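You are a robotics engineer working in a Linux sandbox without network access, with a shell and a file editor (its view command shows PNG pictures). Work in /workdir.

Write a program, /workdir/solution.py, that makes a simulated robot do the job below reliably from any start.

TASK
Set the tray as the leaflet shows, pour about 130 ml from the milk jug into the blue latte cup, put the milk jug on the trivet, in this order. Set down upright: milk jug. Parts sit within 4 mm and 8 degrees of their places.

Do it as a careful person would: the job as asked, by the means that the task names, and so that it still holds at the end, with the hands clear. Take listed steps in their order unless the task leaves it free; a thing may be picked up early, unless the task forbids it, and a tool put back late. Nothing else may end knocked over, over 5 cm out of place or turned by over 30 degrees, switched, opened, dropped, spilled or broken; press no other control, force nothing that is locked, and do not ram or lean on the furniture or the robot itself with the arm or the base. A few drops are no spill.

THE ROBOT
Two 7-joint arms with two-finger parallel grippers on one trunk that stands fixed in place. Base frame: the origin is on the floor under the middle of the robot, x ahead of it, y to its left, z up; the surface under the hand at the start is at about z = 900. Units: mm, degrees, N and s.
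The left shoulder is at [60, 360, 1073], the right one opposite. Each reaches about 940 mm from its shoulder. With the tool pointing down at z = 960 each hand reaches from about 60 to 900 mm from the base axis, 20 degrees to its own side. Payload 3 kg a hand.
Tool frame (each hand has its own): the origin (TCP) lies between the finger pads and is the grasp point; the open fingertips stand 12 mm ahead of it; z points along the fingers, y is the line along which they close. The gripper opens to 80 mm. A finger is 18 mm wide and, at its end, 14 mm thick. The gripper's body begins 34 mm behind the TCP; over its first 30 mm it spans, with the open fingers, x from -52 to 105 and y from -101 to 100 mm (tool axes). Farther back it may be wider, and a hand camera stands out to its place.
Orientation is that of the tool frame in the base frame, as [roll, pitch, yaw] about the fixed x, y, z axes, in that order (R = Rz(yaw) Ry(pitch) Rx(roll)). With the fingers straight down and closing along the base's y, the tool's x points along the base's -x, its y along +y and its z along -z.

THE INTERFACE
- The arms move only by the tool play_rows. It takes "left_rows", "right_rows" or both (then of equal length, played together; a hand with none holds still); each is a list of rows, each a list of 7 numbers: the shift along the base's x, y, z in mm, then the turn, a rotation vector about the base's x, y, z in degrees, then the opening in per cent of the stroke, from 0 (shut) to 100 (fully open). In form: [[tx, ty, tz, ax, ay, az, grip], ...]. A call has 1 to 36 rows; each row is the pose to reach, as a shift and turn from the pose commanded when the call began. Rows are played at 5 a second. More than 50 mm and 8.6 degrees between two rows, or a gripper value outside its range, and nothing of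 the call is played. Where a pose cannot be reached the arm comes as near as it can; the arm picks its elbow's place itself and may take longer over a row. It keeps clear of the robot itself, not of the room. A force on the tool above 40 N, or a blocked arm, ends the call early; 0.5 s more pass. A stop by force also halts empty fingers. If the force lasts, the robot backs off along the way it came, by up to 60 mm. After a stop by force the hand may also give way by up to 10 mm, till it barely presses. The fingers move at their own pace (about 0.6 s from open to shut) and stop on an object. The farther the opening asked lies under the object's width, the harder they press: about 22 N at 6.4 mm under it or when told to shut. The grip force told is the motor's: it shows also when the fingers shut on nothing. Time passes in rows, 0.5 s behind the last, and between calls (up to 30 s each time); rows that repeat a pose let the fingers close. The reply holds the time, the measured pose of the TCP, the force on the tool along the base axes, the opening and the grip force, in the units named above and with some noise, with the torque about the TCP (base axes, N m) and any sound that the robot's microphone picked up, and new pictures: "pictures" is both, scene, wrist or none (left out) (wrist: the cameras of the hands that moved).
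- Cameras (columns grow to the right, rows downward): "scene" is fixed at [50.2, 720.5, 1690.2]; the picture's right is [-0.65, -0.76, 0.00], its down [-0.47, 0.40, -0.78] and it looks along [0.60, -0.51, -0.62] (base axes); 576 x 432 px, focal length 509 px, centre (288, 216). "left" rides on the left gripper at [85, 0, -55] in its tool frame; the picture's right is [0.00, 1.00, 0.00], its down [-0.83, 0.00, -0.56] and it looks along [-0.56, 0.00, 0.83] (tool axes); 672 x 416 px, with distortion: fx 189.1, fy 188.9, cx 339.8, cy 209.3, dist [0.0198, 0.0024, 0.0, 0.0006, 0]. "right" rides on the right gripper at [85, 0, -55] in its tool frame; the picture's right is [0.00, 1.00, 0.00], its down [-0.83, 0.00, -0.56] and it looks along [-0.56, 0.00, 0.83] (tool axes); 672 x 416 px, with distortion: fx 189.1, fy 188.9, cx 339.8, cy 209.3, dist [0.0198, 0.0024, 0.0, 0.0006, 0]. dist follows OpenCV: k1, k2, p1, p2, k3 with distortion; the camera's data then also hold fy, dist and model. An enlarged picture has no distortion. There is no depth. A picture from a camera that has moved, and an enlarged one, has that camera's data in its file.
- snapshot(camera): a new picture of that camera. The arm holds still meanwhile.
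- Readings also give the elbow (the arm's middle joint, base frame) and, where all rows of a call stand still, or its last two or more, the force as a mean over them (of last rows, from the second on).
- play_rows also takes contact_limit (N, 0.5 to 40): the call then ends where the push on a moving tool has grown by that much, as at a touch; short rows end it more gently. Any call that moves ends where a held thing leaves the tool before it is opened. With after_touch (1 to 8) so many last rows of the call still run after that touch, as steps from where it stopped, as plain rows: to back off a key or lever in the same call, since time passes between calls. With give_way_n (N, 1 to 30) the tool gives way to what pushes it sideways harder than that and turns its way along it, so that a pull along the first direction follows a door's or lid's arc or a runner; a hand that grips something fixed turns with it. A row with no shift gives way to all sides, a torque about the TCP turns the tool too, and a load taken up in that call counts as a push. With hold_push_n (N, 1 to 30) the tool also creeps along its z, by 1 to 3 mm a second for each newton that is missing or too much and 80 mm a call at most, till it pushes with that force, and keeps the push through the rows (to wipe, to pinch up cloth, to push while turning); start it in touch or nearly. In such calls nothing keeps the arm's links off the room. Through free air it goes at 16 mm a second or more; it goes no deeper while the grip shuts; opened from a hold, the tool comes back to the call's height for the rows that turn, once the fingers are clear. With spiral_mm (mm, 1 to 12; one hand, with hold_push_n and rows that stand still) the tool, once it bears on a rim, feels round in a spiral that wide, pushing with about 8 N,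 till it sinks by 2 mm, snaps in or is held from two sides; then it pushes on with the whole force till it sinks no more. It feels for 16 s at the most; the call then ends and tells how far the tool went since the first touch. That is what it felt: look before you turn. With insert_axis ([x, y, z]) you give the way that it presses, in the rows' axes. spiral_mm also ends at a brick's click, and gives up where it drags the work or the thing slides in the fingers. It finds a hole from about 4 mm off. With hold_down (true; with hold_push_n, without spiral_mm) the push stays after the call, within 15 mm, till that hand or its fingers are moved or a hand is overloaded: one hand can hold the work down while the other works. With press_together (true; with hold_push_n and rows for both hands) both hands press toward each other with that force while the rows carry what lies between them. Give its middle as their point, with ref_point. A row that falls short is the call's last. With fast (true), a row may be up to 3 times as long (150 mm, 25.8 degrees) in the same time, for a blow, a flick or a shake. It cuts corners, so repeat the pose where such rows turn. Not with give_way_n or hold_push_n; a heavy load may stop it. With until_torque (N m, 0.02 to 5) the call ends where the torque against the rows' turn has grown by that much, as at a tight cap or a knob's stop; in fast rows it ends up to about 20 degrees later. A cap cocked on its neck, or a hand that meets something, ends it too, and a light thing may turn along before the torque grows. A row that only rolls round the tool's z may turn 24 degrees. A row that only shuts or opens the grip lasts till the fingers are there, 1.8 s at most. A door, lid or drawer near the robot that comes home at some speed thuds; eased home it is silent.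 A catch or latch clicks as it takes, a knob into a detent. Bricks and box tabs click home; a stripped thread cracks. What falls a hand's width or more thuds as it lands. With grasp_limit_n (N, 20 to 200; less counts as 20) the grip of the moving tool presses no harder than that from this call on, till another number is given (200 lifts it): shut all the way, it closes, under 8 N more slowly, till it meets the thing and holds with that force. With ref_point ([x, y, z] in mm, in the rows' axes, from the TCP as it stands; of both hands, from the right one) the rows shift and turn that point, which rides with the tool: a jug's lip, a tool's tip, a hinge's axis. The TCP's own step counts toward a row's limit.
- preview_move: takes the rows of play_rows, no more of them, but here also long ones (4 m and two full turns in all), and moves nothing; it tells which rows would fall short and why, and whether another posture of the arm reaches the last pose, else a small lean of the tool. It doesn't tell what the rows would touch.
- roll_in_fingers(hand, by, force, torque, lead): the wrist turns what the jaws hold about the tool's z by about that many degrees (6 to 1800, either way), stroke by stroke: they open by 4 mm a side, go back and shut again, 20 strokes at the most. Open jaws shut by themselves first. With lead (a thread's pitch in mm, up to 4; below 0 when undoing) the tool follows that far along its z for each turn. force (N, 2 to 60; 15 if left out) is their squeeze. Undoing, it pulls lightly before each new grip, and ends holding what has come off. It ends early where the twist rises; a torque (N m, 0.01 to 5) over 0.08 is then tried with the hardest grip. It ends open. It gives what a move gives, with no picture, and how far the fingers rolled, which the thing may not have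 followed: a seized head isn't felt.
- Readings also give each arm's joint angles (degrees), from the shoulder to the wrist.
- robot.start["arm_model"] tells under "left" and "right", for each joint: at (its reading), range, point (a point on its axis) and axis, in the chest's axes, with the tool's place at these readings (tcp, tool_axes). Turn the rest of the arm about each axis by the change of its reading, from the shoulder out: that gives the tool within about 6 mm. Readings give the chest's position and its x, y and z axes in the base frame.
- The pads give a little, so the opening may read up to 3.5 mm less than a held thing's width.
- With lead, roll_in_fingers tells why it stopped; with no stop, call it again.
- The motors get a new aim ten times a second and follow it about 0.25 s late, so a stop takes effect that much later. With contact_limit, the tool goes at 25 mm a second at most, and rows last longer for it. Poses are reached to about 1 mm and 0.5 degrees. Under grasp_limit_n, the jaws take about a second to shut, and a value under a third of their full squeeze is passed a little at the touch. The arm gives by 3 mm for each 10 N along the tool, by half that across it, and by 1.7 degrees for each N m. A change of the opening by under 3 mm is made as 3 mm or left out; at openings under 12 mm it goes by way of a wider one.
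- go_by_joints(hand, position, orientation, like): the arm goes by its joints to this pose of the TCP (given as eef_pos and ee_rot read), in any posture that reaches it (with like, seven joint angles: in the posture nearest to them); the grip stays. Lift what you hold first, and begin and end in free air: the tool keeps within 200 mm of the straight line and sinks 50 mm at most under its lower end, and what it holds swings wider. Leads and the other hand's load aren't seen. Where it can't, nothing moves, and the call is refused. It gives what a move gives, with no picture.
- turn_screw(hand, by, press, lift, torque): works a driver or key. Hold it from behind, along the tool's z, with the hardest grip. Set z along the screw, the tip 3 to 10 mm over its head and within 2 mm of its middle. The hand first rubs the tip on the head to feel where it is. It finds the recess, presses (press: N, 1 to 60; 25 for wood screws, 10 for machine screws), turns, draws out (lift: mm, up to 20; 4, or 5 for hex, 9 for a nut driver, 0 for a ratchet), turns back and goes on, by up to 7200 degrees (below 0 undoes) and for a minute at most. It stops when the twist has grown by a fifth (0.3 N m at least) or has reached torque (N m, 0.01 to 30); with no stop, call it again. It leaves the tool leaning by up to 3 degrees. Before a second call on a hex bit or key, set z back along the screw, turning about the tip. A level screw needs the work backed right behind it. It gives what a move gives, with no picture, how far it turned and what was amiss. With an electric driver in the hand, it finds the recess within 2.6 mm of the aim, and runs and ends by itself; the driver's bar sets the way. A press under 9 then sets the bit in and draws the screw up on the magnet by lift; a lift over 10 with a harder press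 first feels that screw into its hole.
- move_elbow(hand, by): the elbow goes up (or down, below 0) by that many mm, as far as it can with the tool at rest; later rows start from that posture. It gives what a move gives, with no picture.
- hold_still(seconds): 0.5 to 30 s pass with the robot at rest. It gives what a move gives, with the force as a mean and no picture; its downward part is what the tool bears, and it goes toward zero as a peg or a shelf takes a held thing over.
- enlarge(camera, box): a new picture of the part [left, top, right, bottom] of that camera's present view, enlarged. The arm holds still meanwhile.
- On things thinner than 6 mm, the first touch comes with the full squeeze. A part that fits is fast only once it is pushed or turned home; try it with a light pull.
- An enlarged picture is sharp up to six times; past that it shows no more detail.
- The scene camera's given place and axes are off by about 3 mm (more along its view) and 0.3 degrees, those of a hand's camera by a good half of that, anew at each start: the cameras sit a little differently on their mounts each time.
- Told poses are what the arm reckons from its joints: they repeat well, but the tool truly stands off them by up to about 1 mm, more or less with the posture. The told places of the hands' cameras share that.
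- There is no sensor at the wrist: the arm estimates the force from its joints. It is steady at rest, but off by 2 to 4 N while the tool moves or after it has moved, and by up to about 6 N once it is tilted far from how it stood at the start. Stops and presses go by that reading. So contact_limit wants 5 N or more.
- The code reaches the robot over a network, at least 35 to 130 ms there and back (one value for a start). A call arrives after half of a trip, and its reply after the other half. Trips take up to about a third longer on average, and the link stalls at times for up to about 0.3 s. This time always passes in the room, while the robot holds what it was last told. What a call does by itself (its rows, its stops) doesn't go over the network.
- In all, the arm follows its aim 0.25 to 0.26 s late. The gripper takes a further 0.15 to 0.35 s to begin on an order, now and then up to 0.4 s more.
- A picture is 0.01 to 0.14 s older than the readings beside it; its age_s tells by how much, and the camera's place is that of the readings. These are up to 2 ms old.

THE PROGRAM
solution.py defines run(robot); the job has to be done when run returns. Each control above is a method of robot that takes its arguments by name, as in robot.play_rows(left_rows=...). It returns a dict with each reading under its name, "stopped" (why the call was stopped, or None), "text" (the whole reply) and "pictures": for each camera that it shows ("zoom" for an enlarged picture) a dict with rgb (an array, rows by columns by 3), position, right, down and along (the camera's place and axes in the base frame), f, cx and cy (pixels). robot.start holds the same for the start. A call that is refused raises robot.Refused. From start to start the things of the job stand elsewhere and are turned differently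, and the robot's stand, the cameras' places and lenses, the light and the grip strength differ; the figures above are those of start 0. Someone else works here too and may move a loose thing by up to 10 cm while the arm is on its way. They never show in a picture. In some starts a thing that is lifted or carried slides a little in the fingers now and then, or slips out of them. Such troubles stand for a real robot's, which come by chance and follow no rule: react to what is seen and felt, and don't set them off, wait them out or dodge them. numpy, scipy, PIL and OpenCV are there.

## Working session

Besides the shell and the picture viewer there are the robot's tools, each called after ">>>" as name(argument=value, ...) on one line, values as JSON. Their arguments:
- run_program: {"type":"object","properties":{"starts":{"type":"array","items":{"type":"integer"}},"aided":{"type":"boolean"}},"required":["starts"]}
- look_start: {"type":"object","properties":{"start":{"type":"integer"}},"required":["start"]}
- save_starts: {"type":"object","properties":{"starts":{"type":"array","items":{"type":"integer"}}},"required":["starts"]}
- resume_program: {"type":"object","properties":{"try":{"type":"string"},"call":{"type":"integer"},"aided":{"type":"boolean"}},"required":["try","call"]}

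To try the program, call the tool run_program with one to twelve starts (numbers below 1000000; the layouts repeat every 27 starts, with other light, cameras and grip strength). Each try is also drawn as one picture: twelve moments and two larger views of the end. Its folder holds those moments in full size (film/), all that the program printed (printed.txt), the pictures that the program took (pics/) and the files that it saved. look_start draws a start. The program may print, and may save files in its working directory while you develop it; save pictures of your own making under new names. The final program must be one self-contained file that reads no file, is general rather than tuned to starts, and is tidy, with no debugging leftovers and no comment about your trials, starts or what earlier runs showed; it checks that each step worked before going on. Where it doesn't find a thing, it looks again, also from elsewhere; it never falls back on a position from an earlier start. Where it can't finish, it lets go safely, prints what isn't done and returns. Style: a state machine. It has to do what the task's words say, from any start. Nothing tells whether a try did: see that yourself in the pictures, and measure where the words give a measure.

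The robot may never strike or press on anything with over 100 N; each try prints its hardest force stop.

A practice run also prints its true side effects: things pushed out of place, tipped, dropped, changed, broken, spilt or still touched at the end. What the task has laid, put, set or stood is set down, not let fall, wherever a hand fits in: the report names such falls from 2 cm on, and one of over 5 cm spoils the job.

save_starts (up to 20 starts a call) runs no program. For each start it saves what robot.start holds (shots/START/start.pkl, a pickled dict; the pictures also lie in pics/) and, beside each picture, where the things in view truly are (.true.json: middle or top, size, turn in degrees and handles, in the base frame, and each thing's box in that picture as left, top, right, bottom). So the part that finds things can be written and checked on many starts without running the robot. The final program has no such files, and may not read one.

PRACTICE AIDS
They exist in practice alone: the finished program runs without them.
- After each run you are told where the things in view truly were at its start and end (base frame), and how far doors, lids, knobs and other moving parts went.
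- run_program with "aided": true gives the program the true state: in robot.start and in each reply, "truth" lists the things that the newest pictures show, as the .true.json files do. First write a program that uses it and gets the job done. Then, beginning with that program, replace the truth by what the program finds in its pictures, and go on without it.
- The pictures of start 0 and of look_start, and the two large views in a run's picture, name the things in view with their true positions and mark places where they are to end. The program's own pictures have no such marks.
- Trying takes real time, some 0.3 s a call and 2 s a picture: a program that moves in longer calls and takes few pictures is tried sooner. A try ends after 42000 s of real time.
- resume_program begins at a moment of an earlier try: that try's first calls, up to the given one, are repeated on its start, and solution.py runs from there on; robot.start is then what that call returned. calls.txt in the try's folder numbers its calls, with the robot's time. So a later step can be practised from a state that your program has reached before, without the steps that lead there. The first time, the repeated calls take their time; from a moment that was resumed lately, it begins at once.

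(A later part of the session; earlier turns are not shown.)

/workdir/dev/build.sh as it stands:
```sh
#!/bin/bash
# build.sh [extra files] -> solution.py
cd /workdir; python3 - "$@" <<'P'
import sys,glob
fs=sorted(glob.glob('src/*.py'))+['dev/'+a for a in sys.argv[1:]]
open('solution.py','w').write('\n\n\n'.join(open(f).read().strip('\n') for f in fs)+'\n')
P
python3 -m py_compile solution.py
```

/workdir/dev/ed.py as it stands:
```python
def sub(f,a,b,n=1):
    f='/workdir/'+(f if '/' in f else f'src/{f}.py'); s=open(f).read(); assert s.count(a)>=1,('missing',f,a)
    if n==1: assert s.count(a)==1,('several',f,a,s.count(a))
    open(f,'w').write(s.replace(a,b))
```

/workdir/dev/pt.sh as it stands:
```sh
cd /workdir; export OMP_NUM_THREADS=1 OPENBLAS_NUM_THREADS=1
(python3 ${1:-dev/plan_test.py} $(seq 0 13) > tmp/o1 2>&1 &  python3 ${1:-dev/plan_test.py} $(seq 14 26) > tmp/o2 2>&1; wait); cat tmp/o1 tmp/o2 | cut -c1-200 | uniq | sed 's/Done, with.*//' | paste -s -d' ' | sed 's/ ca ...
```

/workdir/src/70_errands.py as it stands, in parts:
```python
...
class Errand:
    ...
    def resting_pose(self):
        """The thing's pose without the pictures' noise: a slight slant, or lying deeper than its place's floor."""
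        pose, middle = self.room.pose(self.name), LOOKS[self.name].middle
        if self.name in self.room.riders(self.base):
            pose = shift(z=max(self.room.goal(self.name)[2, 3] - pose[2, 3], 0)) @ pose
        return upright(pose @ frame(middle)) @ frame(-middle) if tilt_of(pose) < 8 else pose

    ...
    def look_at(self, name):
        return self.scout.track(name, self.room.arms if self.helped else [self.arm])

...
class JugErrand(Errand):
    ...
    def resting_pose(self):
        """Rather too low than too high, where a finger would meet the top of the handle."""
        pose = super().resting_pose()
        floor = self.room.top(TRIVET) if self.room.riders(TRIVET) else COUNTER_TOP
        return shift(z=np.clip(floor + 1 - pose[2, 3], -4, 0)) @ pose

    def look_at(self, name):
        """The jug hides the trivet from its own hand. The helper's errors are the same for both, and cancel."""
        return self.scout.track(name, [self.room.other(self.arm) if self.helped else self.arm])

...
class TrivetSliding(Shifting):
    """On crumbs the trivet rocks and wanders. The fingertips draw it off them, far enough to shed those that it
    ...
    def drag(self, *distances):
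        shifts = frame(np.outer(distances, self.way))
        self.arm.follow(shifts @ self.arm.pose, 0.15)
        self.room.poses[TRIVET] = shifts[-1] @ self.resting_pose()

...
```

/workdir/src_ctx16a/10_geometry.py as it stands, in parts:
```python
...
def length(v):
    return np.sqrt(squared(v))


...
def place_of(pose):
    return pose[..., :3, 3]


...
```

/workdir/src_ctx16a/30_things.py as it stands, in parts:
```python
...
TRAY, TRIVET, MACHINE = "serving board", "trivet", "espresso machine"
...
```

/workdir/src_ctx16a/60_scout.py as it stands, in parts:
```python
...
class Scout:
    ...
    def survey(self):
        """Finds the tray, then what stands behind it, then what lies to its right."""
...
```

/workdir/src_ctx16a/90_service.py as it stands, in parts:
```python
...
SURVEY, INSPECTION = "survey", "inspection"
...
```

```bash
cd /workdir && export OMP_NUM_THREADS=1 OPENBLAS_NUM_THREADS=1 && cat > tmp/ed4.py <<'E'
import sys; sys.path.insert(0,'dev')
from ed import sub
sub('70_errands','''    LEAST, CLEAR, BACK, PRESS = 44.0, 92.0, 32.0, 3.5

    def __init__(self, scout, crumbs):''','''    STRAY, CLEAR, BACK, PRESS = 41.0, 89.0, 35.0, 3.5

    def __init__(self, scout, crumbs, home):''')
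sub('70_errands','''        self.away, self.way = place_of(self.resting_pose()) - crumbs, None
        self.out = max(self.LEAST, self.CLEAR - length(self.away)) + self.BACK''','''        self.home, self.away, self.way = home, place_of(self.resting_pose()) - crumbs, None
        self.out = max(self.STRAY, self.CLEAR - length(self.away)) + self.BACK''')
sub('70_errands','''        goal = place_of(self.resting_pose()) + (self.out - self.BACK) * self.way
        self.drag(self.out, self.out - self.BACK)
        self.look_at(TRIVET)
        excess = (place_of(self.resting_pose()) - goal) @ self.way
        if excess > 1.5:
            self.drag(-excess)''','''        self.drag(self.out, self.out - self.BACK)
        self.look_at(TRIVET)
        excess = length(place_of(self.resting_pose()) - self.home) - self.STRAY
        if excess > 1.5:
            self.drag(-min(excess, 12))''')
sub('90_service','''        self.step, self.errand = SURVEY, None
''','''        self.step, self.errand, self.trivet_home = SURVEY, None, None
''')
sub('90_service','''        self.scout.survey()
''','''        self.scout.survey()
        self.trivet_home = place_of(self.room.poses[TRIVET])
''')
sub('90_service','TrivetSliding(self.scout, crumbs)','TrivetSliding(self.scout, crumbs, self.trivet_home)')
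E
python3 tmp/ed4.py; bash dev/build.sh; cat src/00_head.py src/80_pour.py
```

```text
"""Latte service: sets the tray as the leaflet shows, pours the milk and puts the jug on the trivet."""

from collections import namedtuple
from functools import lru_cache

import cv2
import numpy as np
from scipy.ndimage import grey_closing
from scipy.spatial.transform import Rotation


# ---------------------------------------------------------------- pouring

MILK = 130.0
SPOUT = vec(-57.5, 0, 108)
WATCH_FROM = [(-20, 200, 330), (-90, 220, 300), (30, 150, 380)]


def cup_radius(height):
    return 35.1 + 0.176 * height


def cup_volume(height):
    """Millilitres up to that height, from an arbitrary mark."""
    return np.pi * cup_radius(height) ** 3 / (3 * 0.176) / 1000


def drink_level(view, cup, blinds, highest):
    """The height in the cup at which the drink meets the dark wall, and how clearly that shows."""
    heights, ring = np.arange(12, highest, 0.25), oval(1.0)[:-1:2]

    def rings(outward):
        flat = (cup_radius(heights) + outward)[:, None, None] * ring
        return np.concatenate([flat, np.broadcast_to(heights[:, None, None], flat.shape[:2] + (1,))], -1)

    points, eye = rings(0), apply(inverse(cup), view.eye[None])[0]
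    at_rim = points + (eye - points) * (65 - points[..., 2:]) / (eye[2] - points[..., 2:])
    seen = (length(at_rim[..., :2]) < 44) & view.shows(apply(cup, points), blinds)
    inner, outer = [view.sample(view.project(apply(cup, rings(outward))), 0.7) for outward in (-0.6, 0.6)]
    step = (inner[..., 0] - outer[..., 0]) / (inner[..., 0] + outer[..., 0] + 0.15)
    clearness = (step * seen).sum(1) / np.maximum(seen.sum(1), 16)
    peak = np.argmax(clearness)
    weights = np.maximum(clearness - 0.7 * clearness[peak], 0) * (np.abs(heights - heights[peak]) < 2.5) + 1e-12
    return np.average(heights, weights=weights), clearness[peak]


def pouring(cup, heading, tilt):
    """Poses of the jug, tilted toward the heading with its spout low over the cup.

    It swings round to that heading while it is still dry, which spares the wrist at both ends of the tilt.
    """
    heading = heading + np.interp(tilt, (0, 40), (18, 0))
    forward = np.interp(tilt, (0, 20, 40, 55), (-56, -31, -17, -15))
    height = np.interp(tilt, (0, 20, 40, 55, 75), (140, 127, 105, 90, 86))
    return frame(place_of(cup)) @ rz(heading) @ shift(forward, 0, height) @ rz(180) @ ry(-tilt) @ frame(-SPOUT)


class Pourer:
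    """Pours with the right hand while the left hand's camera watches the drink rise."""

    FLOW = 9.0          # ml a second
    PER_DEGREE = 9.5    # ml that the jug gives for each degree
    LAG = 0.4           # seconds that the milk runs on after a picture, if the jug goes back at once
    DRY_TILT, FULL_TILT = 34.0, 77.0

    def __init__(self, scout):
        self.scout, self.room = scout, scout.room
        self.watcher, self.arm = scout.arms
        self.espresso, self.milk, self.tilt, self.heading, self.posts = None, 0.0, self.DRY_TILT, 0.0, 0

    @property
    def is_done(self):
        return self.milk > 0.95 * MILK

    def post_watcher(self):
        cup = place_of(self.room.pose(CUP))
        eye, self.posts = cup + WATCH_FROM[self.posts % len(WATCH_FROM)], self.posts + 1
        if not self.scout.post(self.watcher, eye, square(cup + 50 * UP, 60)):
            raise Stuck("there is no place to watch the cup from")

    def measure(self, find_cup=False):
        """Reads how much milk is in the cup. Returns the time of the reading."""
        views = self.scout.close_ups(CUP, self.room.pose(CUP), [self.watcher])
        if not views or find_cup and not self.scout.track(CUP, [self.watcher], views):
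            raise Lost(CUP)
        highest = 62 if find_cup else min(self.room.level + 9, 62)
        level, clearness = drink_level(views[0], self.room.pose(CUP), self.scout.blinds(CUP), highest)
        if clearness < (0.08 if find_cup else 0.04):
            raise Trouble("the drink's level doesn't show")
        self.room.level, self.espresso = level, self.espresso or level
        self.milk = max(cup_volume(level) - cup_volume(self.espresso), 0)
        return self.arm.link.readings["time_s"]

    def tools(self, tilts, heading=None):
        heading = self.heading if heading is None else heading
        return pouring(self.room.pose(CUP), heading, vec(tilts)) @ inverse(self.arm.in_hand)

    def cost(self, heading):
        """What it takes to pour toward that heading. The last degrees of the tilt may be out of reach, at a price."""
        arm, solids, tilts = self.arm, self.room.solids([JUG, CUP]), np.arange(0, 73, 4)
        path = self.tools(tilts, heading)
        cost, joints = arm.kinematics.rate(arm.joints, path[:1], arm.in_hand)
        stance = Stance(arm.kinematics, joints[0], path[0], arm.opening, JUG, arm.in_hand)
        if clearance(solids, apply(path, stance.skin)).min() < 0:
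            return np.inf
        history = stance.along(path)[0]
        strain = np.minimum(arm.kinematics.strain(history), np.where(tilts > 60, 4, np.inf))
        return cost[0] + strain.max() + strain.mean() + stance.crowding(path, history, solids)

    def come_up(self):
        """Brings the jug beside the cup and tilts it as far as it stays dry."""
        self.measure(find_cup=True)
        headings = np.arange(-40.0, 30, 5)
        for self.heading in headings[cheapest(vec([self.cost(heading) for heading in headings]), 3)]:
            if self.room.move(self.arm, self.tools([0]), 0.45):
                return
        raise Stuck("there is no way to pour")

    def pour(self):
        """Tilts on so that the milk runs evenly, and back just before there is enough. Ripples are smoothed out."""
        arm = self.arm
        self.tilt = max(self.DRY_TILT, self.tilt - 10)
        try:
            arm.follow(self.tools(np.linspace(0, self.tilt, 12)), 0.4)
            then = self.measure(find_cup=True)
            milk, flow, hold = self.milk, 0.0, 0.0
            while self.tilt < self.FULL_TILT:
                step = np.clip(1.3 * flow / self.PER_DEGREE + 0.2 * (self.FLOW - flow), 0, 2)
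                self.tilt += step
                if arm.play(self.tools([self.tilt - step / 2, self.tilt])):
                    raise Stopped("the pouring arm was stopped")
                now = self.measure()
                cycle, then = now - then, now
                surprise = self.milk - milk - flow * cycle
                milk, flow = milk + flow * cycle + 0.6 * surprise, max(flow + 0.2 * surprise / cycle, 0)
                hold = (MILK - milk) / max(flow, 2) - self.LAG
                if hold < cycle:
                    break
            onward = np.arange(np.clip(round(5 * hold), 0, 8) + 1) * 0.2 * flow / self.PER_DEGREE
            arm.play(self.tools(self.tilt + np.concatenate([onward[1:], onward[-1] - (6, 13, 19, 23)])))
        finally:
            tilt = tilt_of(self.room.pose(JUG))
            arm.follow(self.tools(np.linspace(tilt, 0, 12)), 0.45)
        self.measure(find_cup=True)
```

```bash
cd /workdir && timeout 575 bash dev/pt.sh | cut -c1-60 | grep -v "^[0-9]* [lr][0-9]"; grep -c Done tmp/o1 tmp/o2; awk 'length>120{print FILENAME": "FNR}' src/*.py; bash dev/build.sh; cp -r src src_ctx16b; md5sum solution.py
```

```text
2 biscuit dish: the left arm has no way out r26 r0 r0 r1 r0 
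5 milk jug: the left arm has no way out l26 [r post True 230
14 milk jug: the left arm has no way out l26 [r post True 25

tmp/o1:14
tmp/o2:13
0d52dd398f472eb9bad9af70be5ad9c4  solution.py
```

>>> run_program(starts=[1052,1053,1054,1055,1056,1057,1058,1059,1060,1061])

```text
start 1052: the program ran to its end; ended at 670 s after 442 calls; force stops 0; side effects: none; picture: runs/053_start1052/film.png
truly, at the start (base frame, mm): serving board middle [591.0, 231.0, 908.0], turned -91.0 degrees; latte saucer middle [675.0, -81.0, 920.0], turned -90.0 degrees; blue latte cup middle [776.0, 284.0, 932.0], turned 110.0 degrees; biscuit dish middle [618.0, -284.0, 921.0], turned 96.0 degrees; sugar dish middle [510.0, -265.0, 916.0], turned 73.0 degrees; almond biscuit middle [712.0, -305.0, 920.0], turned 101.0 degrees; sugar lump middle [496.0, -62.0, 908.0], turned 64.0 degrees; latte spoon middle [555.0, -112.0, 923.0], turned -90.0 degrees; milk jug middle [768.0, 128.0, 955.0], turned -114.0 degrees; trivet middle [881.0, -46.0, 904.0], turned 42.0 degrees; crockery board middle [637.0, -153.0, 909.0], turned -90.0 degrees; dose dial middle [893.0, 281.0, 1176.0], turned to 60.0 degrees (shut 0.0, open 60.0); program button middle [899.0, 236.0, 1180.0], slid to -0.0 (shut 0.0, open 2.0); one-cup button middle [899.0, 205.0, 1180.0], slid to -0.0 (shut 0.0, open 2.0); power button middle [902.0, 324.0, 1192.0], slid to -0.0 (shut 0.0, open 2.0); two-cup button middle [899.0, 174.0, 1180.0], slid to -0.0 (shut 0.0, open 2.0)
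truly, at the end (base frame, mm): serving board middle [593.0, 232.0, 908.0], turned -91.0 degrees; latte saucer middle [596.0, 309.0, 921.0], turned -42.0 degrees; blue latte cup middle [596.0, 327.0, 951.0], turned 91.0 degrees; biscuit dish middle [626.0, 184.0, 922.0], turned 98.0 degrees; sugar dish middle [625.0, 109.0, 920.0], turned 125.0 degrees; almond biscuit middle [626.0, 183.0, 929.0], turned 147.0 degrees; sugar lump middle [624.0, 109.0, 927.0], turned 89.0 degrees; latte spoon middle [540.0, 151.0, 915.0], turned -90.0 degrees; milk jug middle [876.0, -7.0, 963.0], turned 149.0 degrees; trivet middle [886.0, -14.0, 904.0], turned 42.0 degrees; crockery board middle [637.0, -153.0, 909.0], turned -90.0 degrees; dose dial middle [893.0, 281.0, 1176.0], turned to 60.0 degrees (shut 0.0, open 60.0); program button middle [899.0, 236.0, 1180.0], slid to -0.0 (shut 0.0, open 2.0); one-cup button middle [899.0, 205.0, 1180.0], slid to -0.0 (shut 0.0, open 2.0); power button middle [902.0, 324.0, 1192.0], slid to -0.0 (shut 0.0, open 2.0); two-cup button middle [899.0, 174.0, 1180.0], slid to -0.0 (shut 0.0, open 2.0)
truly, parts that move: dose dial turns from 0 (shut) to 60 (open) degrees: 60 at the start, 60 to 60 on the way, 60 at the end; program button slides from 0 (shut) to 2 (open) mm: -0 at the start, -0 to -0 on the way, -0 at the end; one-cup button slides from 0 (shut) to 2 (open) mm: -0 at the start, -0 to -0 on the way, -0 at the end; power button slides from 0 (shut) to 2 (open) mm: -0 at the start, -0 to -0 on the way, -0 at the end; two-cup button slides from 0 (shut) to 2 (open) mm: -0 at the start, -0 to -0 on the way, -0 at the end; grind button slides from 0 (shut) to 2 (open) mm: -0 at the start, -0 to -0 on the way, -0 at the end; steam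 wand turns from 0 (shut) to 45 (open) degrees: -0 at the start, -0 to -0 on the way, -0 at the end; top coffee cabinet drawer slides from 0 (shut) to 475 (open) mm: 0 at the start, 0 to 0 on the way, 0 at the end
latte saucer: the latte saucer is not where it was
Done, with 129 ml of milk.

start 1053: the program ran to its end; ended at 607 s after 405 calls; force stops 0; side effects: none; picture: runs/053_start1053/film.png
truly, at the start (base frame, mm): serving board middle [594.0, 73.0, 908.0], turned -93.0 degrees; latte saucer middle [707.0, -218.0, 920.0], turned 81.0 degrees; blue latte cup middle [776.0, 134.0, 932.0], turned 110.0 degrees; biscuit dish middle [632.0, -361.0, 921.0], turned 99.0 degrees; sugar dish middle [577.0, -162.0, 919.0], turned -8.0 degrees; almond biscuit middle [615.0, -465.0, 916.0], turned -100.0 degrees; sugar lump middle [725.0, -440.0, 918.0], turned -141.0 degrees; latte spoon middle [553.0, -261.0, 923.0], turned -90.0 degrees; milk jug middle [765.0, -14.0, 955.0], turned -118.0 degrees; trivet middle [898.0, -185.0, 904.0], turned -176.0 degrees; power button middle [902.0, 174.0, 1192.0], slid to -0.0 (shut 0.0, open 2.0); grind button middle [896.0, 174.0, 1168.0], slid to -0.0 (shut 0.0, open 2.0); dose dial middle [893.0, 131.0, 1176.0], turned to 60.0 degrees (shut 0.0, open 60.0); program button middle [899.0, 86.0, 1180.0], slid to -0.0 (shut 0.0, open 2.0); one-cup button middle [899.0, 55.0, 1180.0], slid to -0.0 (shut 0.0, open 2.0); two-cup button middle [899.0, 24.0, 1180.0], slid to -0.0 (shut 0.0, open 2.0)
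truly, at the end (base frame, mm): serving board middle [594.0, 73.0, 908.0], turned -93.0 degrees; latte saucer middle [598.0, 150.0, 921.0], turned 94.0 degrees; blue latte cup middle [599.0, 168.0, 951.0], turned 87.0 degrees; biscuit dish middle [624.0, 23.0, 922.0], turned 117.0 degrees; sugar dish middle [621.0, -50.0, 920.0], turned 16.0 degrees; almond biscuit middle [626.0, 24.0, 929.0], turned -37.0 degrees; sugar lump middle [621.0, -51.0, 927.0], turned 177.0 degrees; latte spoon middle [538.0, -4.0, 915.0], turned -93.0 degrees; milk jug middle [891.0, -178.0, 963.0], turned 147.0 degrees; trivet middle [898.0, -185.0, 904.0], turned -176.0 degrees; power button middle [902.0, 174.0, 1192.0], slid to -0.0 (shut 0.0, open 2.0); grind button middle [896.0, 174.0, 1168.0], slid to -0.0 (shut 0.0, open 2.0); dose dial middle [893.0, 131.0, 1176.0], turned to 60.0 degrees (shut 0.0, open 60.0); program button middle [899.0, 86.0, 1180.0], slid to -0.0 (shut 0.0, open 2.0); one-cup button middle [899.0, 55.0, 1180.0], slid to -0.0 (shut 0.0, open 2.0); two-cup button middle [899.0, 24.0, 1180.0], slid to -0.0 (shut 0.0, open 2.0)
truly, parts that move: power button slides from 0 (shut) to 2 (open) mm: -0 at the start, -0 to -0 on the way, -0 at the end; grind button slides from 0 (shut) to 2 (open) mm: -0 at the start, -0 to -0 on the way, -0 at the end; dose dial turns from 0 (shut) to 60 (open) degrees: 60 at the start, 60 to 60 on the way, 60 at the end; program button slides from 0 (shut) to 2 (open) mm: -0 at the start, -0 to -0 on the way, -0 at the end; one-cup button slides from 0 (shut) to 2 (open) mm: -0 at the start, -0 to -0 on the way, -0 at the end; two-cup button slides from 0 (shut) to 2 (open) mm: -0 at the start, -0 to -0 on the way, -0 at the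 end; steam wand turns from 0 (shut) to 45 (open) degrees: -0 at the start, -0 to -0 on the way, -0 at the end; steam dial turns from 0 (shut) to 60 (open) degrees: 0 at the start, 0 to 0 on the way, 0 at the end
Done, with 124 ml of milk.

start 1054: the program ran to its end; ended at 673 s after 452 calls; force stops 0; side effects: none; picture: runs/053_start1054/film.png
truly, at the start (base frame, mm): serving board middle [551.0, 275.0, 908.0], turned -90.0 degrees; latte saucer middle [624.0, -42.0, 920.0], turned -95.0 degrees; blue latte cup middle [726.0, 334.0, 932.0], turned 110.0 degrees; biscuit dish middle [672.0, -238.0, 921.0], turned -81.0 degrees; sugar dish middle [459.0, -162.0, 919.0], turned 9.0 degrees; almond biscuit middle [567.0, -254.0, 920.0], turned -68.0 degrees; sugar lump middle [531.0, -165.0, 918.0], turned -125.0 degrees; latte spoon middle [502.0, -64.0, 923.0], turned -95.0 degrees; milk jug middle [710.0, 179.0, 955.0], turned -104.0 degrees; trivet middle [808.0, 24.0, 904.0], turned -93.0 degrees; dose dial middle [843.0, 331.0, 1176.0], turned to 60.0 degrees (shut 0.0, open 60.0); grind button middle [846.0, 374.0, 1168.0], slid to -0.0 (shut 0.0, open 2.0); power button middle [852.0, 374.0, 1192.0], slid to -0.0 (shut 0.0, open 2.0); program button middle [849.0, 286.0, 1180.0], slid to -0.0 (shut 0.0, open 2.0); crockery board middle [580.0, -110.0, 909.0], turned -95.0 degrees; one-cup button middle [849.0, 255.0, 1180.0], slid to -0.0 (shut 0.0, open 2.0)
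truly, at the end (base frame, mm): serving board middle [551.0, 275.0, 908.0], turned -90.0 degrees; latte saucer middle [550.0, 353.0, 921.0], turned -109.0 degrees; blue latte cup middle [551.0, 370.0, 951.0], turned 89.0 degrees; biscuit dish middle [585.0, 227.0, 922.0], turned -101.0 degrees; sugar dish middle [586.0, 152.0, 920.0], turned 78.0 degrees; almond biscuit middle [586.0, 226.0, 929.0], turned -12.0 degrees; sugar lump middle [587.0, 153.0, 927.0], turned -90.0 degrees; latte spoon middle [499.0, 194.0, 915.0], turned -90.0 degrees; milk jug middle [797.0, 31.0, 963.0], turned 150.0 degrees; trivet middle [808.0, 24.0, 904.0], turned -93.0 degrees; dose dial middle [843.0, 331.0, 1176.0], turned to 60.0 degrees (shut 0.0, open 60.0); grind button middle [846.0, 374.0, 1168.0], slid to -0.0 (shut 0.0, open 2.0); power button middle [852.0, 374.0, 1192.0], slid to -0.0 (shut 0.0, open 2.0); program button middle [849.0, 286.0, 1180.0], slid to -0.0 (shut 0.0, open 2.0); crockery board middle [580.0, -110.0, 909.0], turned -95.0 degrees; one-cup button middle [849.0, 255.0, 1180.0], slid to -0.0 (shut 0.0, open 2.0)
truly, parts that move: dose dial turns from 0 (shut) to 60 (open) degrees: 60 at the start, 60 to 60 on the way, 60 at the end; grind button slides from 0 (shut) to 2 (open) mm: -0 at the start, -0 to -0 on the way, -0 at the end; power button slides from 0 (shut) to 2 (open) mm: -0 at the start, -0 to -0 on the way, -0 at the end; program button slides from 0 (shut) to 2 (open) mm: -0 at the start, -0 to -0 on the way, -0 at the end; one-cup button slides from 0 (shut) to 2 (open) mm: -0 at the start, -0 to -0 on the way, -0 at the end; two-cup button slides from 0 (shut) to 2 (open) mm: -0 at the start, -0 to -0 on the way, -0 at the end; steam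 wand turns from 0 (shut) to 45 (open) degrees: -0 at the start, -0 to -0 on the way, -0 at the end; steam dial turns from 0 (shut) to 60 (open) degrees: 0 at the start, 0 to 0 on the way, 0 at the end
sugar lump: the sugar lump is not where it was
latte spoon: the latte spoon doesn't sit right
Done, with 126 ml of milk.

start 1055: the program ran to its end; ended at 594 s after 407 calls; force stops 0; side effects: none; picture: runs/053_start1055/film.png
truly, at the start (base frame, mm): serving board middle [445.0, 214.0, 908.0], turned -92.0 degrees; latte saucer middle [534.0, -75.0, 920.0], turned -93.0 degrees; blue latte cup middle [626.0, 284.0, 932.0], turned 110.0 degrees; biscuit dish middle [599.0, -217.0, 921.0], turned 119.0 degrees; sugar dish middle [476.0, -200.0, 919.0], turned -93.0 degrees; almond biscuit middle [462.0, -305.0, 917.0], turned 21.0 degrees; sugar lump middle [347.0, -308.0, 908.0], turned -138.0 degrees; latte spoon middle [412.0, -100.0, 923.0], turned -93.0 degrees; milk jug middle [615.0, 137.0, 955.0], turned -118.0 degrees; trivet middle [719.0, -27.0, 904.0], turned -84.0 degrees; power button middle [752.0, 324.0, 1192.0], slid to -0.0 (shut 0.0, open 2.0); grind button middle [746.0, 324.0, 1168.0], slid to -0.0 (shut 0.0, open 2.0); dose dial middle [743.0, 281.0, 1176.0], turned to 60.0 degrees (shut 0.0, open 60.0); program button middle [749.0, 236.0, 1180.0], slid to -0.0 (shut 0.0, open 2.0); one-cup button middle [749.0, 205.0, 1180.0], slid to -0.0 (shut 0.0, open 2.0); two-cup button middle [749.0, 174.0, 1180.0], slid to -0.0 (shut 0.0, open 2.0)
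truly, at the end (base frame, mm): serving board middle [445.0, 214.0, 908.0], turned -92.0 degrees; latte saucer middle [447.0, 292.0, 921.0], turned -51.0 degrees; blue latte cup middle [448.0, 310.0, 951.0], turned 88.0 degrees; biscuit dish middle [476.0, 165.0, 922.0], turned -167.0 degrees; sugar dish middle [474.0, 92.0, 920.0], turned -55.0 degrees; almond biscuit middle [478.0, 167.0, 929.0], turned 91.0 degrees; sugar lump middle [472.0, 93.0, 927.0], turned -32.0 degrees; latte spoon middle [389.0, 137.0, 915.0], turned -95.0 degrees; milk jug middle [708.0, -23.0, 963.0], turned 168.0 degrees; trivet middle [719.0, -27.0, 904.0], turned -84.0 degrees; power button middle [752.0, 324.0, 1192.0], slid to -0.0 (shut 0.0, open 2.0); grind button middle [746.0, 324.0, 1168.0], slid to -0.0 (shut 0.0, open 2.0); dose dial middle [743.0, 281.0, 1176.0], turned to 60.0 degrees (shut 0.0, open 60.0); program button middle [749.0, 236.0, 1180.0], slid to -0.0 (shut 0.0, open 2.0); one-cup button middle [749.0, 205.0, 1180.0], slid to -0.0 (shut 0.0, open 2.0); two-cup button middle [749.0, 174.0, 1180.0], slid to -0.0 (shut 0.0, open 2.0)
truly, parts that move: power button slides from 0 (shut) to 2 (open) mm: -0 at the start, -0 to -0 on the way, -0 at the end; grind button slides from 0 (shut) to 2 (open) mm: -0 at the start, -0 to -0 on the way, -0 at the end; dose dial turns from 0 (shut) to 60 (open) degrees: 60 at the start, 60 to 60 on the way, 60 at the end; program button slides from 0 (shut) to 2 (open) mm: -0 at the start, -0 to -0 on the way, -0 at the end; one-cup button slides from 0 (shut) to 2 (open) mm: -0 at the start, -0 to -0 on the way, -0 at the end; two-cup button slides from 0 (shut) to 2 (open) mm: -0 at the start, -0 to -0 on the way, -0 at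 the end; steam wand turns from 0 (shut) to 45 (open) degrees: -0 at the start, -0 to -0 on the way, -0 at the end; top coffee cabinet drawer slides from 0 (shut) to 475 (open) mm: 0 at the start, 0 to 0 on the way, 0 at the end
Done, with 132 ml of milk.

start 1056: the program ran to its end; ended at 616 s after 441 calls; force stops 0; side effects: none; picture: runs/053_start1056/film.png
truly, at the start (base frame, mm): serving board middle [485.0, 225.0, 908.0], turned -92.0 degrees; latte saucer middle [560.0, -66.0, 920.0], turned -90.0 degrees; blue latte cup middle [666.0, 290.0, 932.0], turned 104.0 degrees; biscuit dish middle [596.0, -301.0, 918.0], turned -113.0 degrees; sugar dish middle [652.0, -205.0, 915.0], turned -84.0 degrees; almond biscuit middle [466.0, -304.0, 915.0], turned -118.0 degrees; sugar lump middle [461.0, -206.0, 918.0], turned 119.0 degrees; latte spoon middle [440.0, -97.0, 923.0], turned -90.0 degrees; milk jug middle [666.0, 127.0, 955.0], turned -113.0 degrees; trivet middle [747.0, -74.0, 904.0], turned -46.0 degrees; power button middle [802.0, 324.0, 1192.0], slid to -0.0 (shut 0.0, open 2.0); dose dial middle [793.0, 281.0, 1176.0], turned to 60.0 degrees (shut 0.0, open 60.0); grind button middle [796.0, 324.0, 1168.0], slid to -0.0 (shut 0.0, open 2.0); program button middle [799.0, 236.0, 1180.0], slid to -0.0 (shut 0.0, open 2.0); one-cup button middle [799.0, 205.0, 1180.0], slid to -0.0 (shut 0.0, open 2.0); two-cup button middle [799.0, 174.0, 1180.0], slid to -0.0 (shut 0.0, open 2.0)
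truly, at the end (base frame, mm): serving board middle [485.0, 225.0, 908.0], turned -92.0 degrees; latte saucer middle [489.0, 304.0, 921.0], turned -31.0 degrees; blue latte cup middle [490.0, 320.0, 951.0], turned 87.0 degrees; biscuit dish middle [517.0, 177.0, 922.0], turned -51.0 degrees; sugar dish middle [515.0, 102.0, 920.0], turned -16.0 degrees; almond biscuit middle [518.0, 179.0, 929.0], turned -38.0 degrees; sugar lump middle [515.0, 104.0, 927.0], turned 178.0 degrees; latte spoon middle [430.0, 148.0, 915.0], turned -92.0 degrees; milk jug middle [719.0, -31.0, 963.0], turned 148.0 degrees; trivet middle [730.0, -37.0, 904.0], turned -46.0 degrees; power button middle [802.0, 324.0, 1192.0], slid to -0.0 (shut 0.0, open 2.0); dose dial middle [793.0, 281.0, 1176.0], turned to 60.0 degrees (shut 0.0, open 60.0); grind button middle [796.0, 324.0, 1168.0], slid to -0.0 (shut 0.0, open 2.0); program button middle [799.0, 236.0, 1180.0], slid to -0.0 (shut 0.0, open 2.0); one-cup button middle [799.0, 205.0, 1180.0], slid to -0.0 (shut 0.0, open 2.0); two-cup button middle [799.0, 174.0, 1180.0], slid to -0.0 (shut 0.0, open 2.0)
truly, parts that move: power button slides from 0 (shut) to 2 (open) mm: -0 at the start, -0 to -0 on the way, -0 at the end; dose dial turns from 0 (shut) to 60 (open) degrees: 60 at the start, 60 to 60 on the way, 60 at the end; grind button slides from 0 (shut) to 2 (open) mm: -0 at the start, -0 to -0 on the way, -0 at the end; program button slides from 0 (shut) to 2 (open) mm: -0 at the start, -0 to -0 on the way, -0 at the end; one-cup button slides from 0 (shut) to 2 (open) mm: -0 at the start, -0 to -0 on the way, -0 at the end; two-cup button slides from 0 (shut) to 2 (open) mm: -0 at the start, -0 to -0 on the way, -0 at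 the end; steam wand turns from 0 (shut) to 45 (open) degrees: -0 at the start, -0 to -0 on the way, -0 at the end; steam dial turns from 0 (shut) to 60 (open) degrees: 0 at the start, 0 to 0 on the way, 0 at the end
latte saucer: the latte saucer is not where it was
Done, with 136 ml of milk.

start 1057: the program ran to its end; ended at 594 s after 416 calls; force stops 0; side effects: none; picture: runs/053_start1057/film.png
truly, at the start (base frame, mm): serving board middle [545.0, 176.0, 908.0], turned -89.0 degrees; latte saucer middle [648.0, -140.0, 920.0], turned -159.0 degrees; blue latte cup middle [725.0, 233.0, 932.0], turned 106.0 degrees; biscuit dish middle [656.0, -269.0, 921.0], turned -85.0 degrees; sugar dish middle [569.0, -327.0, 919.0], turned 155.0 degrees; almond biscuit middle [680.0, -346.0, 920.0], turned -93.0 degrees; sugar lump middle [514.0, -99.0, 918.0], turned 118.0 degrees; latte spoon middle [493.0, -185.0, 923.0], turned -85.0 degrees; milk jug middle [715.0, 86.0, 955.0], turned -118.0 degrees; trivet middle [856.0, -96.0, 904.0], turned 101.0 degrees; dose dial middle [843.0, 231.0, 1176.0], turned to 60.0 degrees (shut 0.0, open 60.0); grind button middle [846.0, 274.0, 1168.0], slid to -0.0 (shut 0.0, open 2.0); power button middle [852.0, 274.0, 1192.0], slid to -0.0 (shut 0.0, open 2.0); program button middle [849.0, 186.0, 1180.0], slid to -0.0 (shut 0.0, open 2.0); one-cup button middle [849.0, 155.0, 1180.0], slid to -0.0 (shut 0.0, open 2.0); two-cup button middle [849.0, 124.0, 1180.0], slid to -0.0 (shut 0.0, open 2.0)
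truly, at the end (base frame, mm): serving board middle [545.0, 176.0, 908.0], turned -89.0 degrees; latte saucer middle [545.0, 255.0, 921.0], turned -123.0 degrees; blue latte cup middle [545.0, 271.0, 951.0], turned 90.0 degrees; biscuit dish middle [579.0, 129.0, 922.0], turned -55.0 degrees; sugar dish middle [580.0, 54.0, 920.0], turned 168.0 degrees; almond biscuit middle [581.0, 128.0, 929.0], turned -43.0 degrees; sugar lump middle [582.0, 55.0, 927.0], turned 88.0 degrees; latte spoon middle [493.0, 94.0, 915.0], turned -89.0 degrees; milk jug middle [848.0, -53.0, 963.0], turned 151.0 degrees; trivet middle [857.0, -57.0, 904.0], turned 103.0 degrees; dose dial middle [843.0, 231.0, 1176.0], turned to 60.0 degrees (shut 0.0, open 60.0); grind button middle [846.0, 274.0, 1168.0], slid to -0.0 (shut 0.0, open 2.0); power button middle [852.0, 274.0, 1192.0], slid to -0.0 (shut 0.0, open 2.0); program button middle [849.0, 186.0, 1180.0], slid to -0.0 (shut 0.0, open 2.0); one-cup button middle [849.0, 155.0, 1180.0], slid to -0.0 (shut 0.0, open 2.0); two-cup button middle [849.0, 124.0, 1180.0], slid to -0.0 (shut 0.0, open 2.0)
truly, parts that move: dose dial turns from 0 (shut) to 60 (open) degrees: 60 at the start, 60 to 60 on the way, 60 at the end; grind button slides from 0 (shut) to 2 (open) mm: -0 at the start, -0 to -0 on the way, -0 at the end; power button slides from 0 (shut) to 2 (open) mm: -0 at the start, -0 to -0 on the way, -0 at the end; program button slides from 0 (shut) to 2 (open) mm: -0 at the start, -0 to -0 on the way, -0 at the end; one-cup button slides from 0 (shut) to 2 (open) mm: -0 at the start, -0 to -0 on the way, -0 at the end; two-cup button slides from 0 (shut) to 2 (open) mm: -0 at the start, -0 to -0 on the way, -0 at the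 end; steam wand turns from 0 (shut) to 45 (open) degrees: -0 at the start, -0 to -0 on the way, -0 at the end; top coffee cabinet drawer slides from 0 (shut) to 475 (open) mm: 0 at the start, 0 to 0 on the way, 0 at the end
Done, with 133 ml of milk.

start 1058: the program ran to its end; ended at 621 s after 414 calls; force stops 0; side effects: none; picture: runs/053_start1058/film.png
truly, at the start (base frame, mm): serving board middle [600.0, 262.0, 908.0], turned -90.0 degrees; latte saucer middle [696.0, -21.0, 920.0], turned 124.0 degrees; blue latte cup middle [776.0, 334.0, 932.0], turned 110.0 degrees; biscuit dish middle [740.0, -196.0, 921.0], turned 175.0 degrees; sugar dish middle [584.0, -263.0, 915.0], turned 31.0 degrees; almond biscuit middle [645.0, -186.0, 920.0], turned 52.0 degrees; sugar lump middle [522.0, 8.0, 918.0], turned 94.0 degrees; latte spoon middle [556.0, -58.0, 923.0], turned -90.0 degrees; milk jug middle [765.0, 187.0, 955.0], turned -118.0 degrees; trivet middle [908.0, 8.0, 904.0], turned -73.0 degrees; crockery board middle [639.0, -98.0, 909.0], turned -90.0 degrees; dose dial middle [893.0, 331.0, 1176.0], turned to 60.0 degrees (shut 0.0, open 60.0); grind button middle [896.0, 374.0, 1168.0], slid to -0.0 (shut 0.0, open 2.0); power button middle [902.0, 374.0, 1192.0], slid to -0.0 (shut 0.0, open 2.0); service leaflet middle [638.0, 675.0, 1033.0], turned -104.0 degrees
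truly, at the end (base frame, mm): serving board middle [600.0, 262.0, 908.0], turned -90.0 degrees; latte saucer middle [600.0, 341.0, 921.0], turned -180.0 degrees; blue latte cup middle [600.0, 358.0, 951.0], turned 91.0 degrees; biscuit dish middle [635.0, 213.0, 922.0], turned -85.0 degrees; sugar dish middle [634.0, 140.0, 920.0], turned 91.0 degrees; almond biscuit middle [634.0, 214.0, 929.0], turned 68.0 degrees; sugar lump middle [635.0, 140.0, 927.0], turned 90.0 degrees; latte spoon middle [549.0, 184.0, 915.0], turned -90.0 degrees; milk jug middle [897.0, 14.0, 963.0], turned 150.0 degrees; trivet middle [908.0, 8.0, 904.0], turned -73.0 degrees; crockery board middle [639.0, -98.0, 909.0], turned -90.0 degrees; dose dial middle [893.0, 331.0, 1176.0], turned to 60.0 degrees (shut 0.0, open 60.0); grind button middle [896.0, 374.0, 1168.0], slid to -0.0 (shut 0.0, open 2.0); power button middle [902.0, 374.0, 1192.0], slid to -0.0 (shut 0.0, open 2.0); service leaflet middle [638.0, 675.0, 1033.0], turned -104.0 degrees
truly, parts that move: dose dial turns from 0 (shut) to 60 (open) degrees: 60 at the start, 60 to 60 on the way, 60 at the end; grind button slides from 0 (shut) to 2 (open) mm: -0 at the start, -0 to -0 on the way, -0 at the end; power button slides from 0 (shut) to 2 (open) mm: -0 at the start, -0 to -0 on the way, -0 at the end; steam wand turns from 0 (shut) to 45 (open) degrees: -0 at the start, -0 to -0 on the way, -0 at the end; program button slides from 0 (shut) to 2 (open) mm: -0 at the start, -0 to -0 on the way, -0 at the end; one-cup button slides from 0 (shut) to 2 (open) mm: -0 at the start, -0 to -0 on the way, -0 at the end; two-cup button slides from 0 (shut) to 2 (open) mm: -0 at the start, -0 to -0 on the way, -0 at the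 end; steam dial turns from 0 (shut) to 60 (open) degrees: 0 at the start, 0 to 0 on the way, 0 at the end
latte saucer: the latte saucer is not where it was
milk jug: the left arm has no way out
Done, with 134 ml of milk.

start 1059: the program ran to its end; ended at 617 s after 432 calls; force stops 0; side effects: none; picture: runs/053_start1059/film.png
truly, at the start (base frame, mm): serving board middle [605.0, 110.0, 908.0], turned -90.0 degrees; latte saucer middle [712.0, -182.0, 920.0], turned 95.0 degrees; blue latte cup middle [776.0, 184.0, 932.0], turned 110.0 degrees; biscuit dish middle [521.0, -103.0, 921.0], turned -1.0 degrees; sugar dish middle [525.0, -413.0, 915.0], turned -150.0 degrees; almond biscuit middle [624.0, -299.0, 920.0], turned 46.0 degrees; sugar lump middle [753.0, -368.0, 918.0], turned 178.0 degrees; latte spoon middle [558.0, -206.0, 923.0], turned -87.0 degrees; milk jug middle [765.0, 37.0, 955.0], turned -118.0 degrees; trivet middle [893.0, -134.0, 904.0], turned -91.0 degrees; grind button middle [896.0, 224.0, 1168.0], slid to -0.0 (shut 0.0, open 2.0); power button middle [902.0, 224.0, 1192.0], slid to -0.0 (shut 0.0, open 2.0); dose dial middle [893.0, 181.0, 1176.0], turned to 60.0 degrees (shut 0.0, open 60.0); program button middle [899.0, 136.0, 1180.0], slid to -0.0 (shut 0.0, open 2.0); one-cup button middle [899.0, 105.0, 1180.0], slid to -0.0 (shut 0.0, open 2.0); two-cup button middle [899.0, 74.0, 1180.0], slid to -0.0 (shut 0.0, open 2.0)
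truly, at the end (base frame, mm): serving board middle [605.0, 110.0, 908.0], turned -90.0 degrees; latte saucer middle [605.0, 187.0, 921.0], turned 77.0 degrees; blue latte cup middle [605.0, 205.0, 951.0], turned 92.0 degrees; biscuit dish middle [638.0, 62.0, 922.0], turned 28.0 degrees; sugar dish middle [639.0, -11.0, 920.0], turned -74.0 degrees; almond biscuit middle [638.0, 62.0, 929.0], turned 120.0 degrees; sugar lump middle [638.0, -11.0, 927.0], turned -179.0 degrees; latte spoon middle [553.0, 30.0, 915.0], turned -92.0 degrees; milk jug middle [884.0, -127.0, 963.0], turned 150.0 degrees; trivet middle [893.0, -134.0, 904.0], turned -91.0 degrees; grind button middle [896.0, 224.0, 1168.0], slid to -0.0 (shut 0.0, open 2.0); power button middle [902.0, 224.0, 1192.0], slid to -0.0 (shut 0.0, open 2.0); dose dial middle [893.0, 181.0, 1176.0], turned to 60.0 degrees (shut 0.0, open 60.0); program button middle [899.0, 136.0, 1180.0], slid to -0.0 (shut 0.0, open 2.0); one-cup button middle [899.0, 105.0, 1180.0], slid to -0.0 (shut 0.0, open 2.0); two-cup button middle [899.0, 74.0, 1180.0], slid to -0.0 (shut 0.0, open 2.0)
truly, parts that move: grind button slides from 0 (shut) to 2 (open) mm: -0 at the start, -0 to -0 on the way, -0 at the end; power button slides from 0 (shut) to 2 (open) mm: -0 at the start, -0 to -0 on the way, -0 at the end; dose dial turns from 0 (shut) to 60 (open) degrees: 60 at the start, 60 to 60 on the way, 60 at the end; program button slides from 0 (shut) to 2 (open) mm: -0 at the start, -0 to -0 on the way, -0 at the end; one-cup button slides from 0 (shut) to 2 (open) mm: -0 at the start, -0 to -0 on the way, -0 at the end; two-cup button slides from 0 (shut) to 2 (open) mm: -0 at the start, -0 to -0 on the way, -0 at the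 end; steam wand turns from 0 (shut) to 45 (open) degrees: -0 at the start, -0 to -0 on the way, -0 at the end; steam dial turns from 0 (shut) to 60 (open) degrees: 0 at the start, 0 to 0 on the way, 0 at the end
milk jug: only 121 ml are in the cup
Done, with 128 ml of milk.

start 1060: the program ran to its end; ended at 617 s after 417 calls; force stops 0; side effects: none; picture: runs/053_start1060/film.png
truly, at the start (base frame, mm): serving board middle [593.0, 64.0, 908.0], turned -89.0 degrees; latte saucer middle [668.0, -223.0, 920.0], turned -90.0 degrees; blue latte cup middle [776.0, 134.0, 932.0], turned 110.0 degrees; biscuit dish middle [512.0, -449.0, 921.0], turned 175.0 degrees; sugar dish middle [540.0, -151.0, 919.0], turned -105.0 degrees; almond biscuit middle [500.0, -334.0, 915.0], turned 14.0 degrees; sugar lump middle [622.0, -409.0, 918.0], turned 149.0 degrees; latte spoon middle [548.0, -255.0, 923.0], turned -90.0 degrees; milk jug middle [765.0, -14.0, 955.0], turned -118.0 degrees; trivet middle [847.0, -198.0, 904.0], turned 39.0 degrees; dose dial middle [893.0, 131.0, 1176.0], turned to 60.0 degrees (shut 0.0, open 60.0); grind button middle [896.0, 174.0, 1168.0], slid to -0.0 (shut 0.0, open 2.0); power button middle [902.0, 174.0, 1192.0], slid to -0.0 (shut 0.0, open 2.0); program button middle [899.0, 86.0, 1180.0], slid to -0.0 (shut 0.0, open 2.0); one-cup button middle [899.0, 55.0, 1180.0], slid to -0.0 (shut 0.0, open 2.0); two-cup button middle [899.0, 24.0, 1180.0], slid to -0.0 (shut 0.0, open 2.0)
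truly, at the end (base frame, mm): serving board middle [593.0, 65.0, 908.0], turned -89.0 degrees; latte saucer middle [591.0, 143.0, 921.0], turned -92.0 degrees; blue latte cup middle [592.0, 161.0, 951.0], turned 91.0 degrees; biscuit dish middle [627.0, 17.0, 922.0], turned -104.0 degrees; sugar dish middle [629.0, -58.0, 920.0], turned -75.0 degrees; almond biscuit middle [626.0, 17.0, 929.0], turned -22.0 degrees; sugar lump middle [627.0, -57.0, 927.0], turned -179.0 degrees; latte spoon middle [541.0, -18.0, 915.0], turned -89.0 degrees; milk jug middle [823.0, -154.0, 963.0], turned 151.0 degrees; trivet middle [833.0, -161.0, 904.0], turned 39.0 degrees; dose dial middle [893.0, 131.0, 1176.0], turned to 60.0 degrees (shut 0.0, open 60.0); grind button middle [896.0, 174.0, 1168.0], slid to -0.0 (shut 0.0, open 2.0); power button middle [902.0, 174.0, 1192.0], slid to -0.0 (shut 0.0, open 2.0); program button middle [899.0, 86.0, 1180.0], slid to -0.0 (shut 0.0, open 2.0); one-cup button middle [899.0, 55.0, 1180.0], slid to -0.0 (shut 0.0, open 2.0); two-cup button middle [899.0, 24.0, 1180.0], slid to -0.0 (shut 0.0, open 2.0)
truly, parts that move: dose dial turns from 0 (shut) to 60 (open) degrees: 60 at the start, 60 to 60 on the way, 60 at the end; grind button slides from 0 (shut) to 2 (open) mm: -0 at the start, -0 to -0 on the way, -0 at the end; power button slides from 0 (shut) to 2 (open) mm: -0 at the start, -0 to -0 on the way, -0 at the end; program button slides from 0 (shut) to 2 (open) mm: -0 at the start, -0 to -0 on the way, -0 at the end; one-cup button slides from 0 (shut) to 2 (open) mm: -0 at the start, -0 to -0 on the way, -0 at the end; two-cup button slides from 0 (shut) to 2 (open) mm: -0 at the start, -0 to -0 on the way, -0 at the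 end; steam wand turns from 0 (shut) to 45 (open) degrees: -0 at the start, -0 to -0 on the way, -0 at the end; steam dial turns from 0 (shut) to 60 (open) degrees: 0 at the start, 0 to 0 on the way, 0 at the end
Done, with 129 ml of milk.

start 1061: the program ran to its end; ended at 581 s after 411 calls; force stops 0; side effects: none; picture: runs/053_start1061/film.png
truly, at the start (base frame, mm): serving board middle [605.0, 210.0, 908.0], turned -90.0 degrees; latte saucer middle [706.0, -70.0, 920.0], turned -63.0 degrees; blue latte cup middle [776.0, 284.0, 932.0], turned 110.0 degrees; biscuit dish middle [706.0, -237.0, 921.0], turned 171.0 degrees; sugar dish middle [623.0, -209.0, 919.0], turned -86.0 degrees; almond biscuit middle [630.0, -283.0, 920.0], turned -116.0 degrees; sugar lump middle [752.0, -312.0, 912.0], turned -31.0 degrees; latte spoon middle [546.0, -118.0, 923.0], turned -86.0 degrees; milk jug middle [765.0, 136.0, 955.0], turned -118.0 degrees; trivet middle [882.0, -23.0, 904.0], turned -92.0 degrees; dose dial middle [893.0, 281.0, 1176.0], turned to 60.0 degrees (shut 0.0, open 60.0); program button middle [899.0, 236.0, 1180.0], slid to -0.0 (shut 0.0, open 2.0); grind button middle [896.0, 324.0, 1168.0], slid to -0.0 (shut 0.0, open 2.0); power button middle [902.0, 324.0, 1192.0], slid to -0.0 (shut 0.0, open 2.0); one-cup button middle [899.0, 205.0, 1180.0], slid to -0.0 (shut 0.0, open 2.0); two-cup button middle [899.0, 174.0, 1180.0], slid to -0.0 (shut 0.0, open 2.0)
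truly, at the end (base frame, mm): serving board middle [605.0, 210.0, 908.0], turned -90.0 degrees; latte saucer middle [606.0, 289.0, 921.0], turned -75.0 degrees; blue latte cup middle [606.0, 306.0, 951.0], turned 91.0 degrees; biscuit dish middle [638.0, 162.0, 922.0], turned 162.0 degrees; sugar dish middle [639.0, 88.0, 920.0], turned -19.0 degrees; almond biscuit middle [639.0, 163.0, 929.0], turned -47.0 degrees; sugar lump middle [639.0, 89.0, 927.0], turned -1.0 degrees; latte spoon middle [554.0, 129.0, 915.0], turned -87.0 degrees; milk jug middle [873.0, -17.0, 963.0], turned 150.0 degrees; trivet middle [882.0, -23.0, 904.0], turned -92.0 degrees; dose dial middle [893.0, 281.0, 1176.0], turned to 60.0 degrees (shut 0.0, open 60.0); program button middle [899.0, 236.0, 1180.0], slid to -0.0 (shut 0.0, open 2.0); grind button middle [896.0, 324.0, 1168.0], slid to -0.0 (shut 0.0, open 2.0); power button middle [902.0, 324.0, 1192.0], slid to -0.0 (shut 0.0, open 2.0); one-cup button middle [899.0, 205.0, 1180.0], slid to -0.0 (shut 0.0, open 2.0); two-cup button middle [899.0, 174.0, 1180.0], slid to -0.0 (shut 0.0, open 2.0)
truly, parts that move: dose dial turns from 0 (shut) to 60 (open) degrees: 60 at the start, 60 to 60 on the way, 60 at the end; program button slides from 0 (shut) to 2 (open) mm: -0 at the start, -0 to -0 on the way, -0 at the end; grind button slides from 0 (shut) to 2 (open) mm: -0 at the start, -0 to -0 on the way, -0 at the end; power button slides from 0 (shut) to 2 (open) mm: -0 at the start, -0 to -0 on the way, -0 at the end; one-cup button slides from 0 (shut) to 2 (open) mm: -0 at the start, -0 to -0 on the way, -0 at the end; two-cup button slides from 0 (shut) to 2 (open) mm: -0 at the start, -0 to -0 on the way, -0 at the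 end; steam wand turns from 0 (shut) to 45 (open) degrees: -0 at the start, -0 to -0 on the way, -0 at the end; steam dial turns from 0 (shut) to 60 (open) degrees: 0 at the start, 0 to 0 on the way, 0 at the end
Done, with 132 ml of milk.
```

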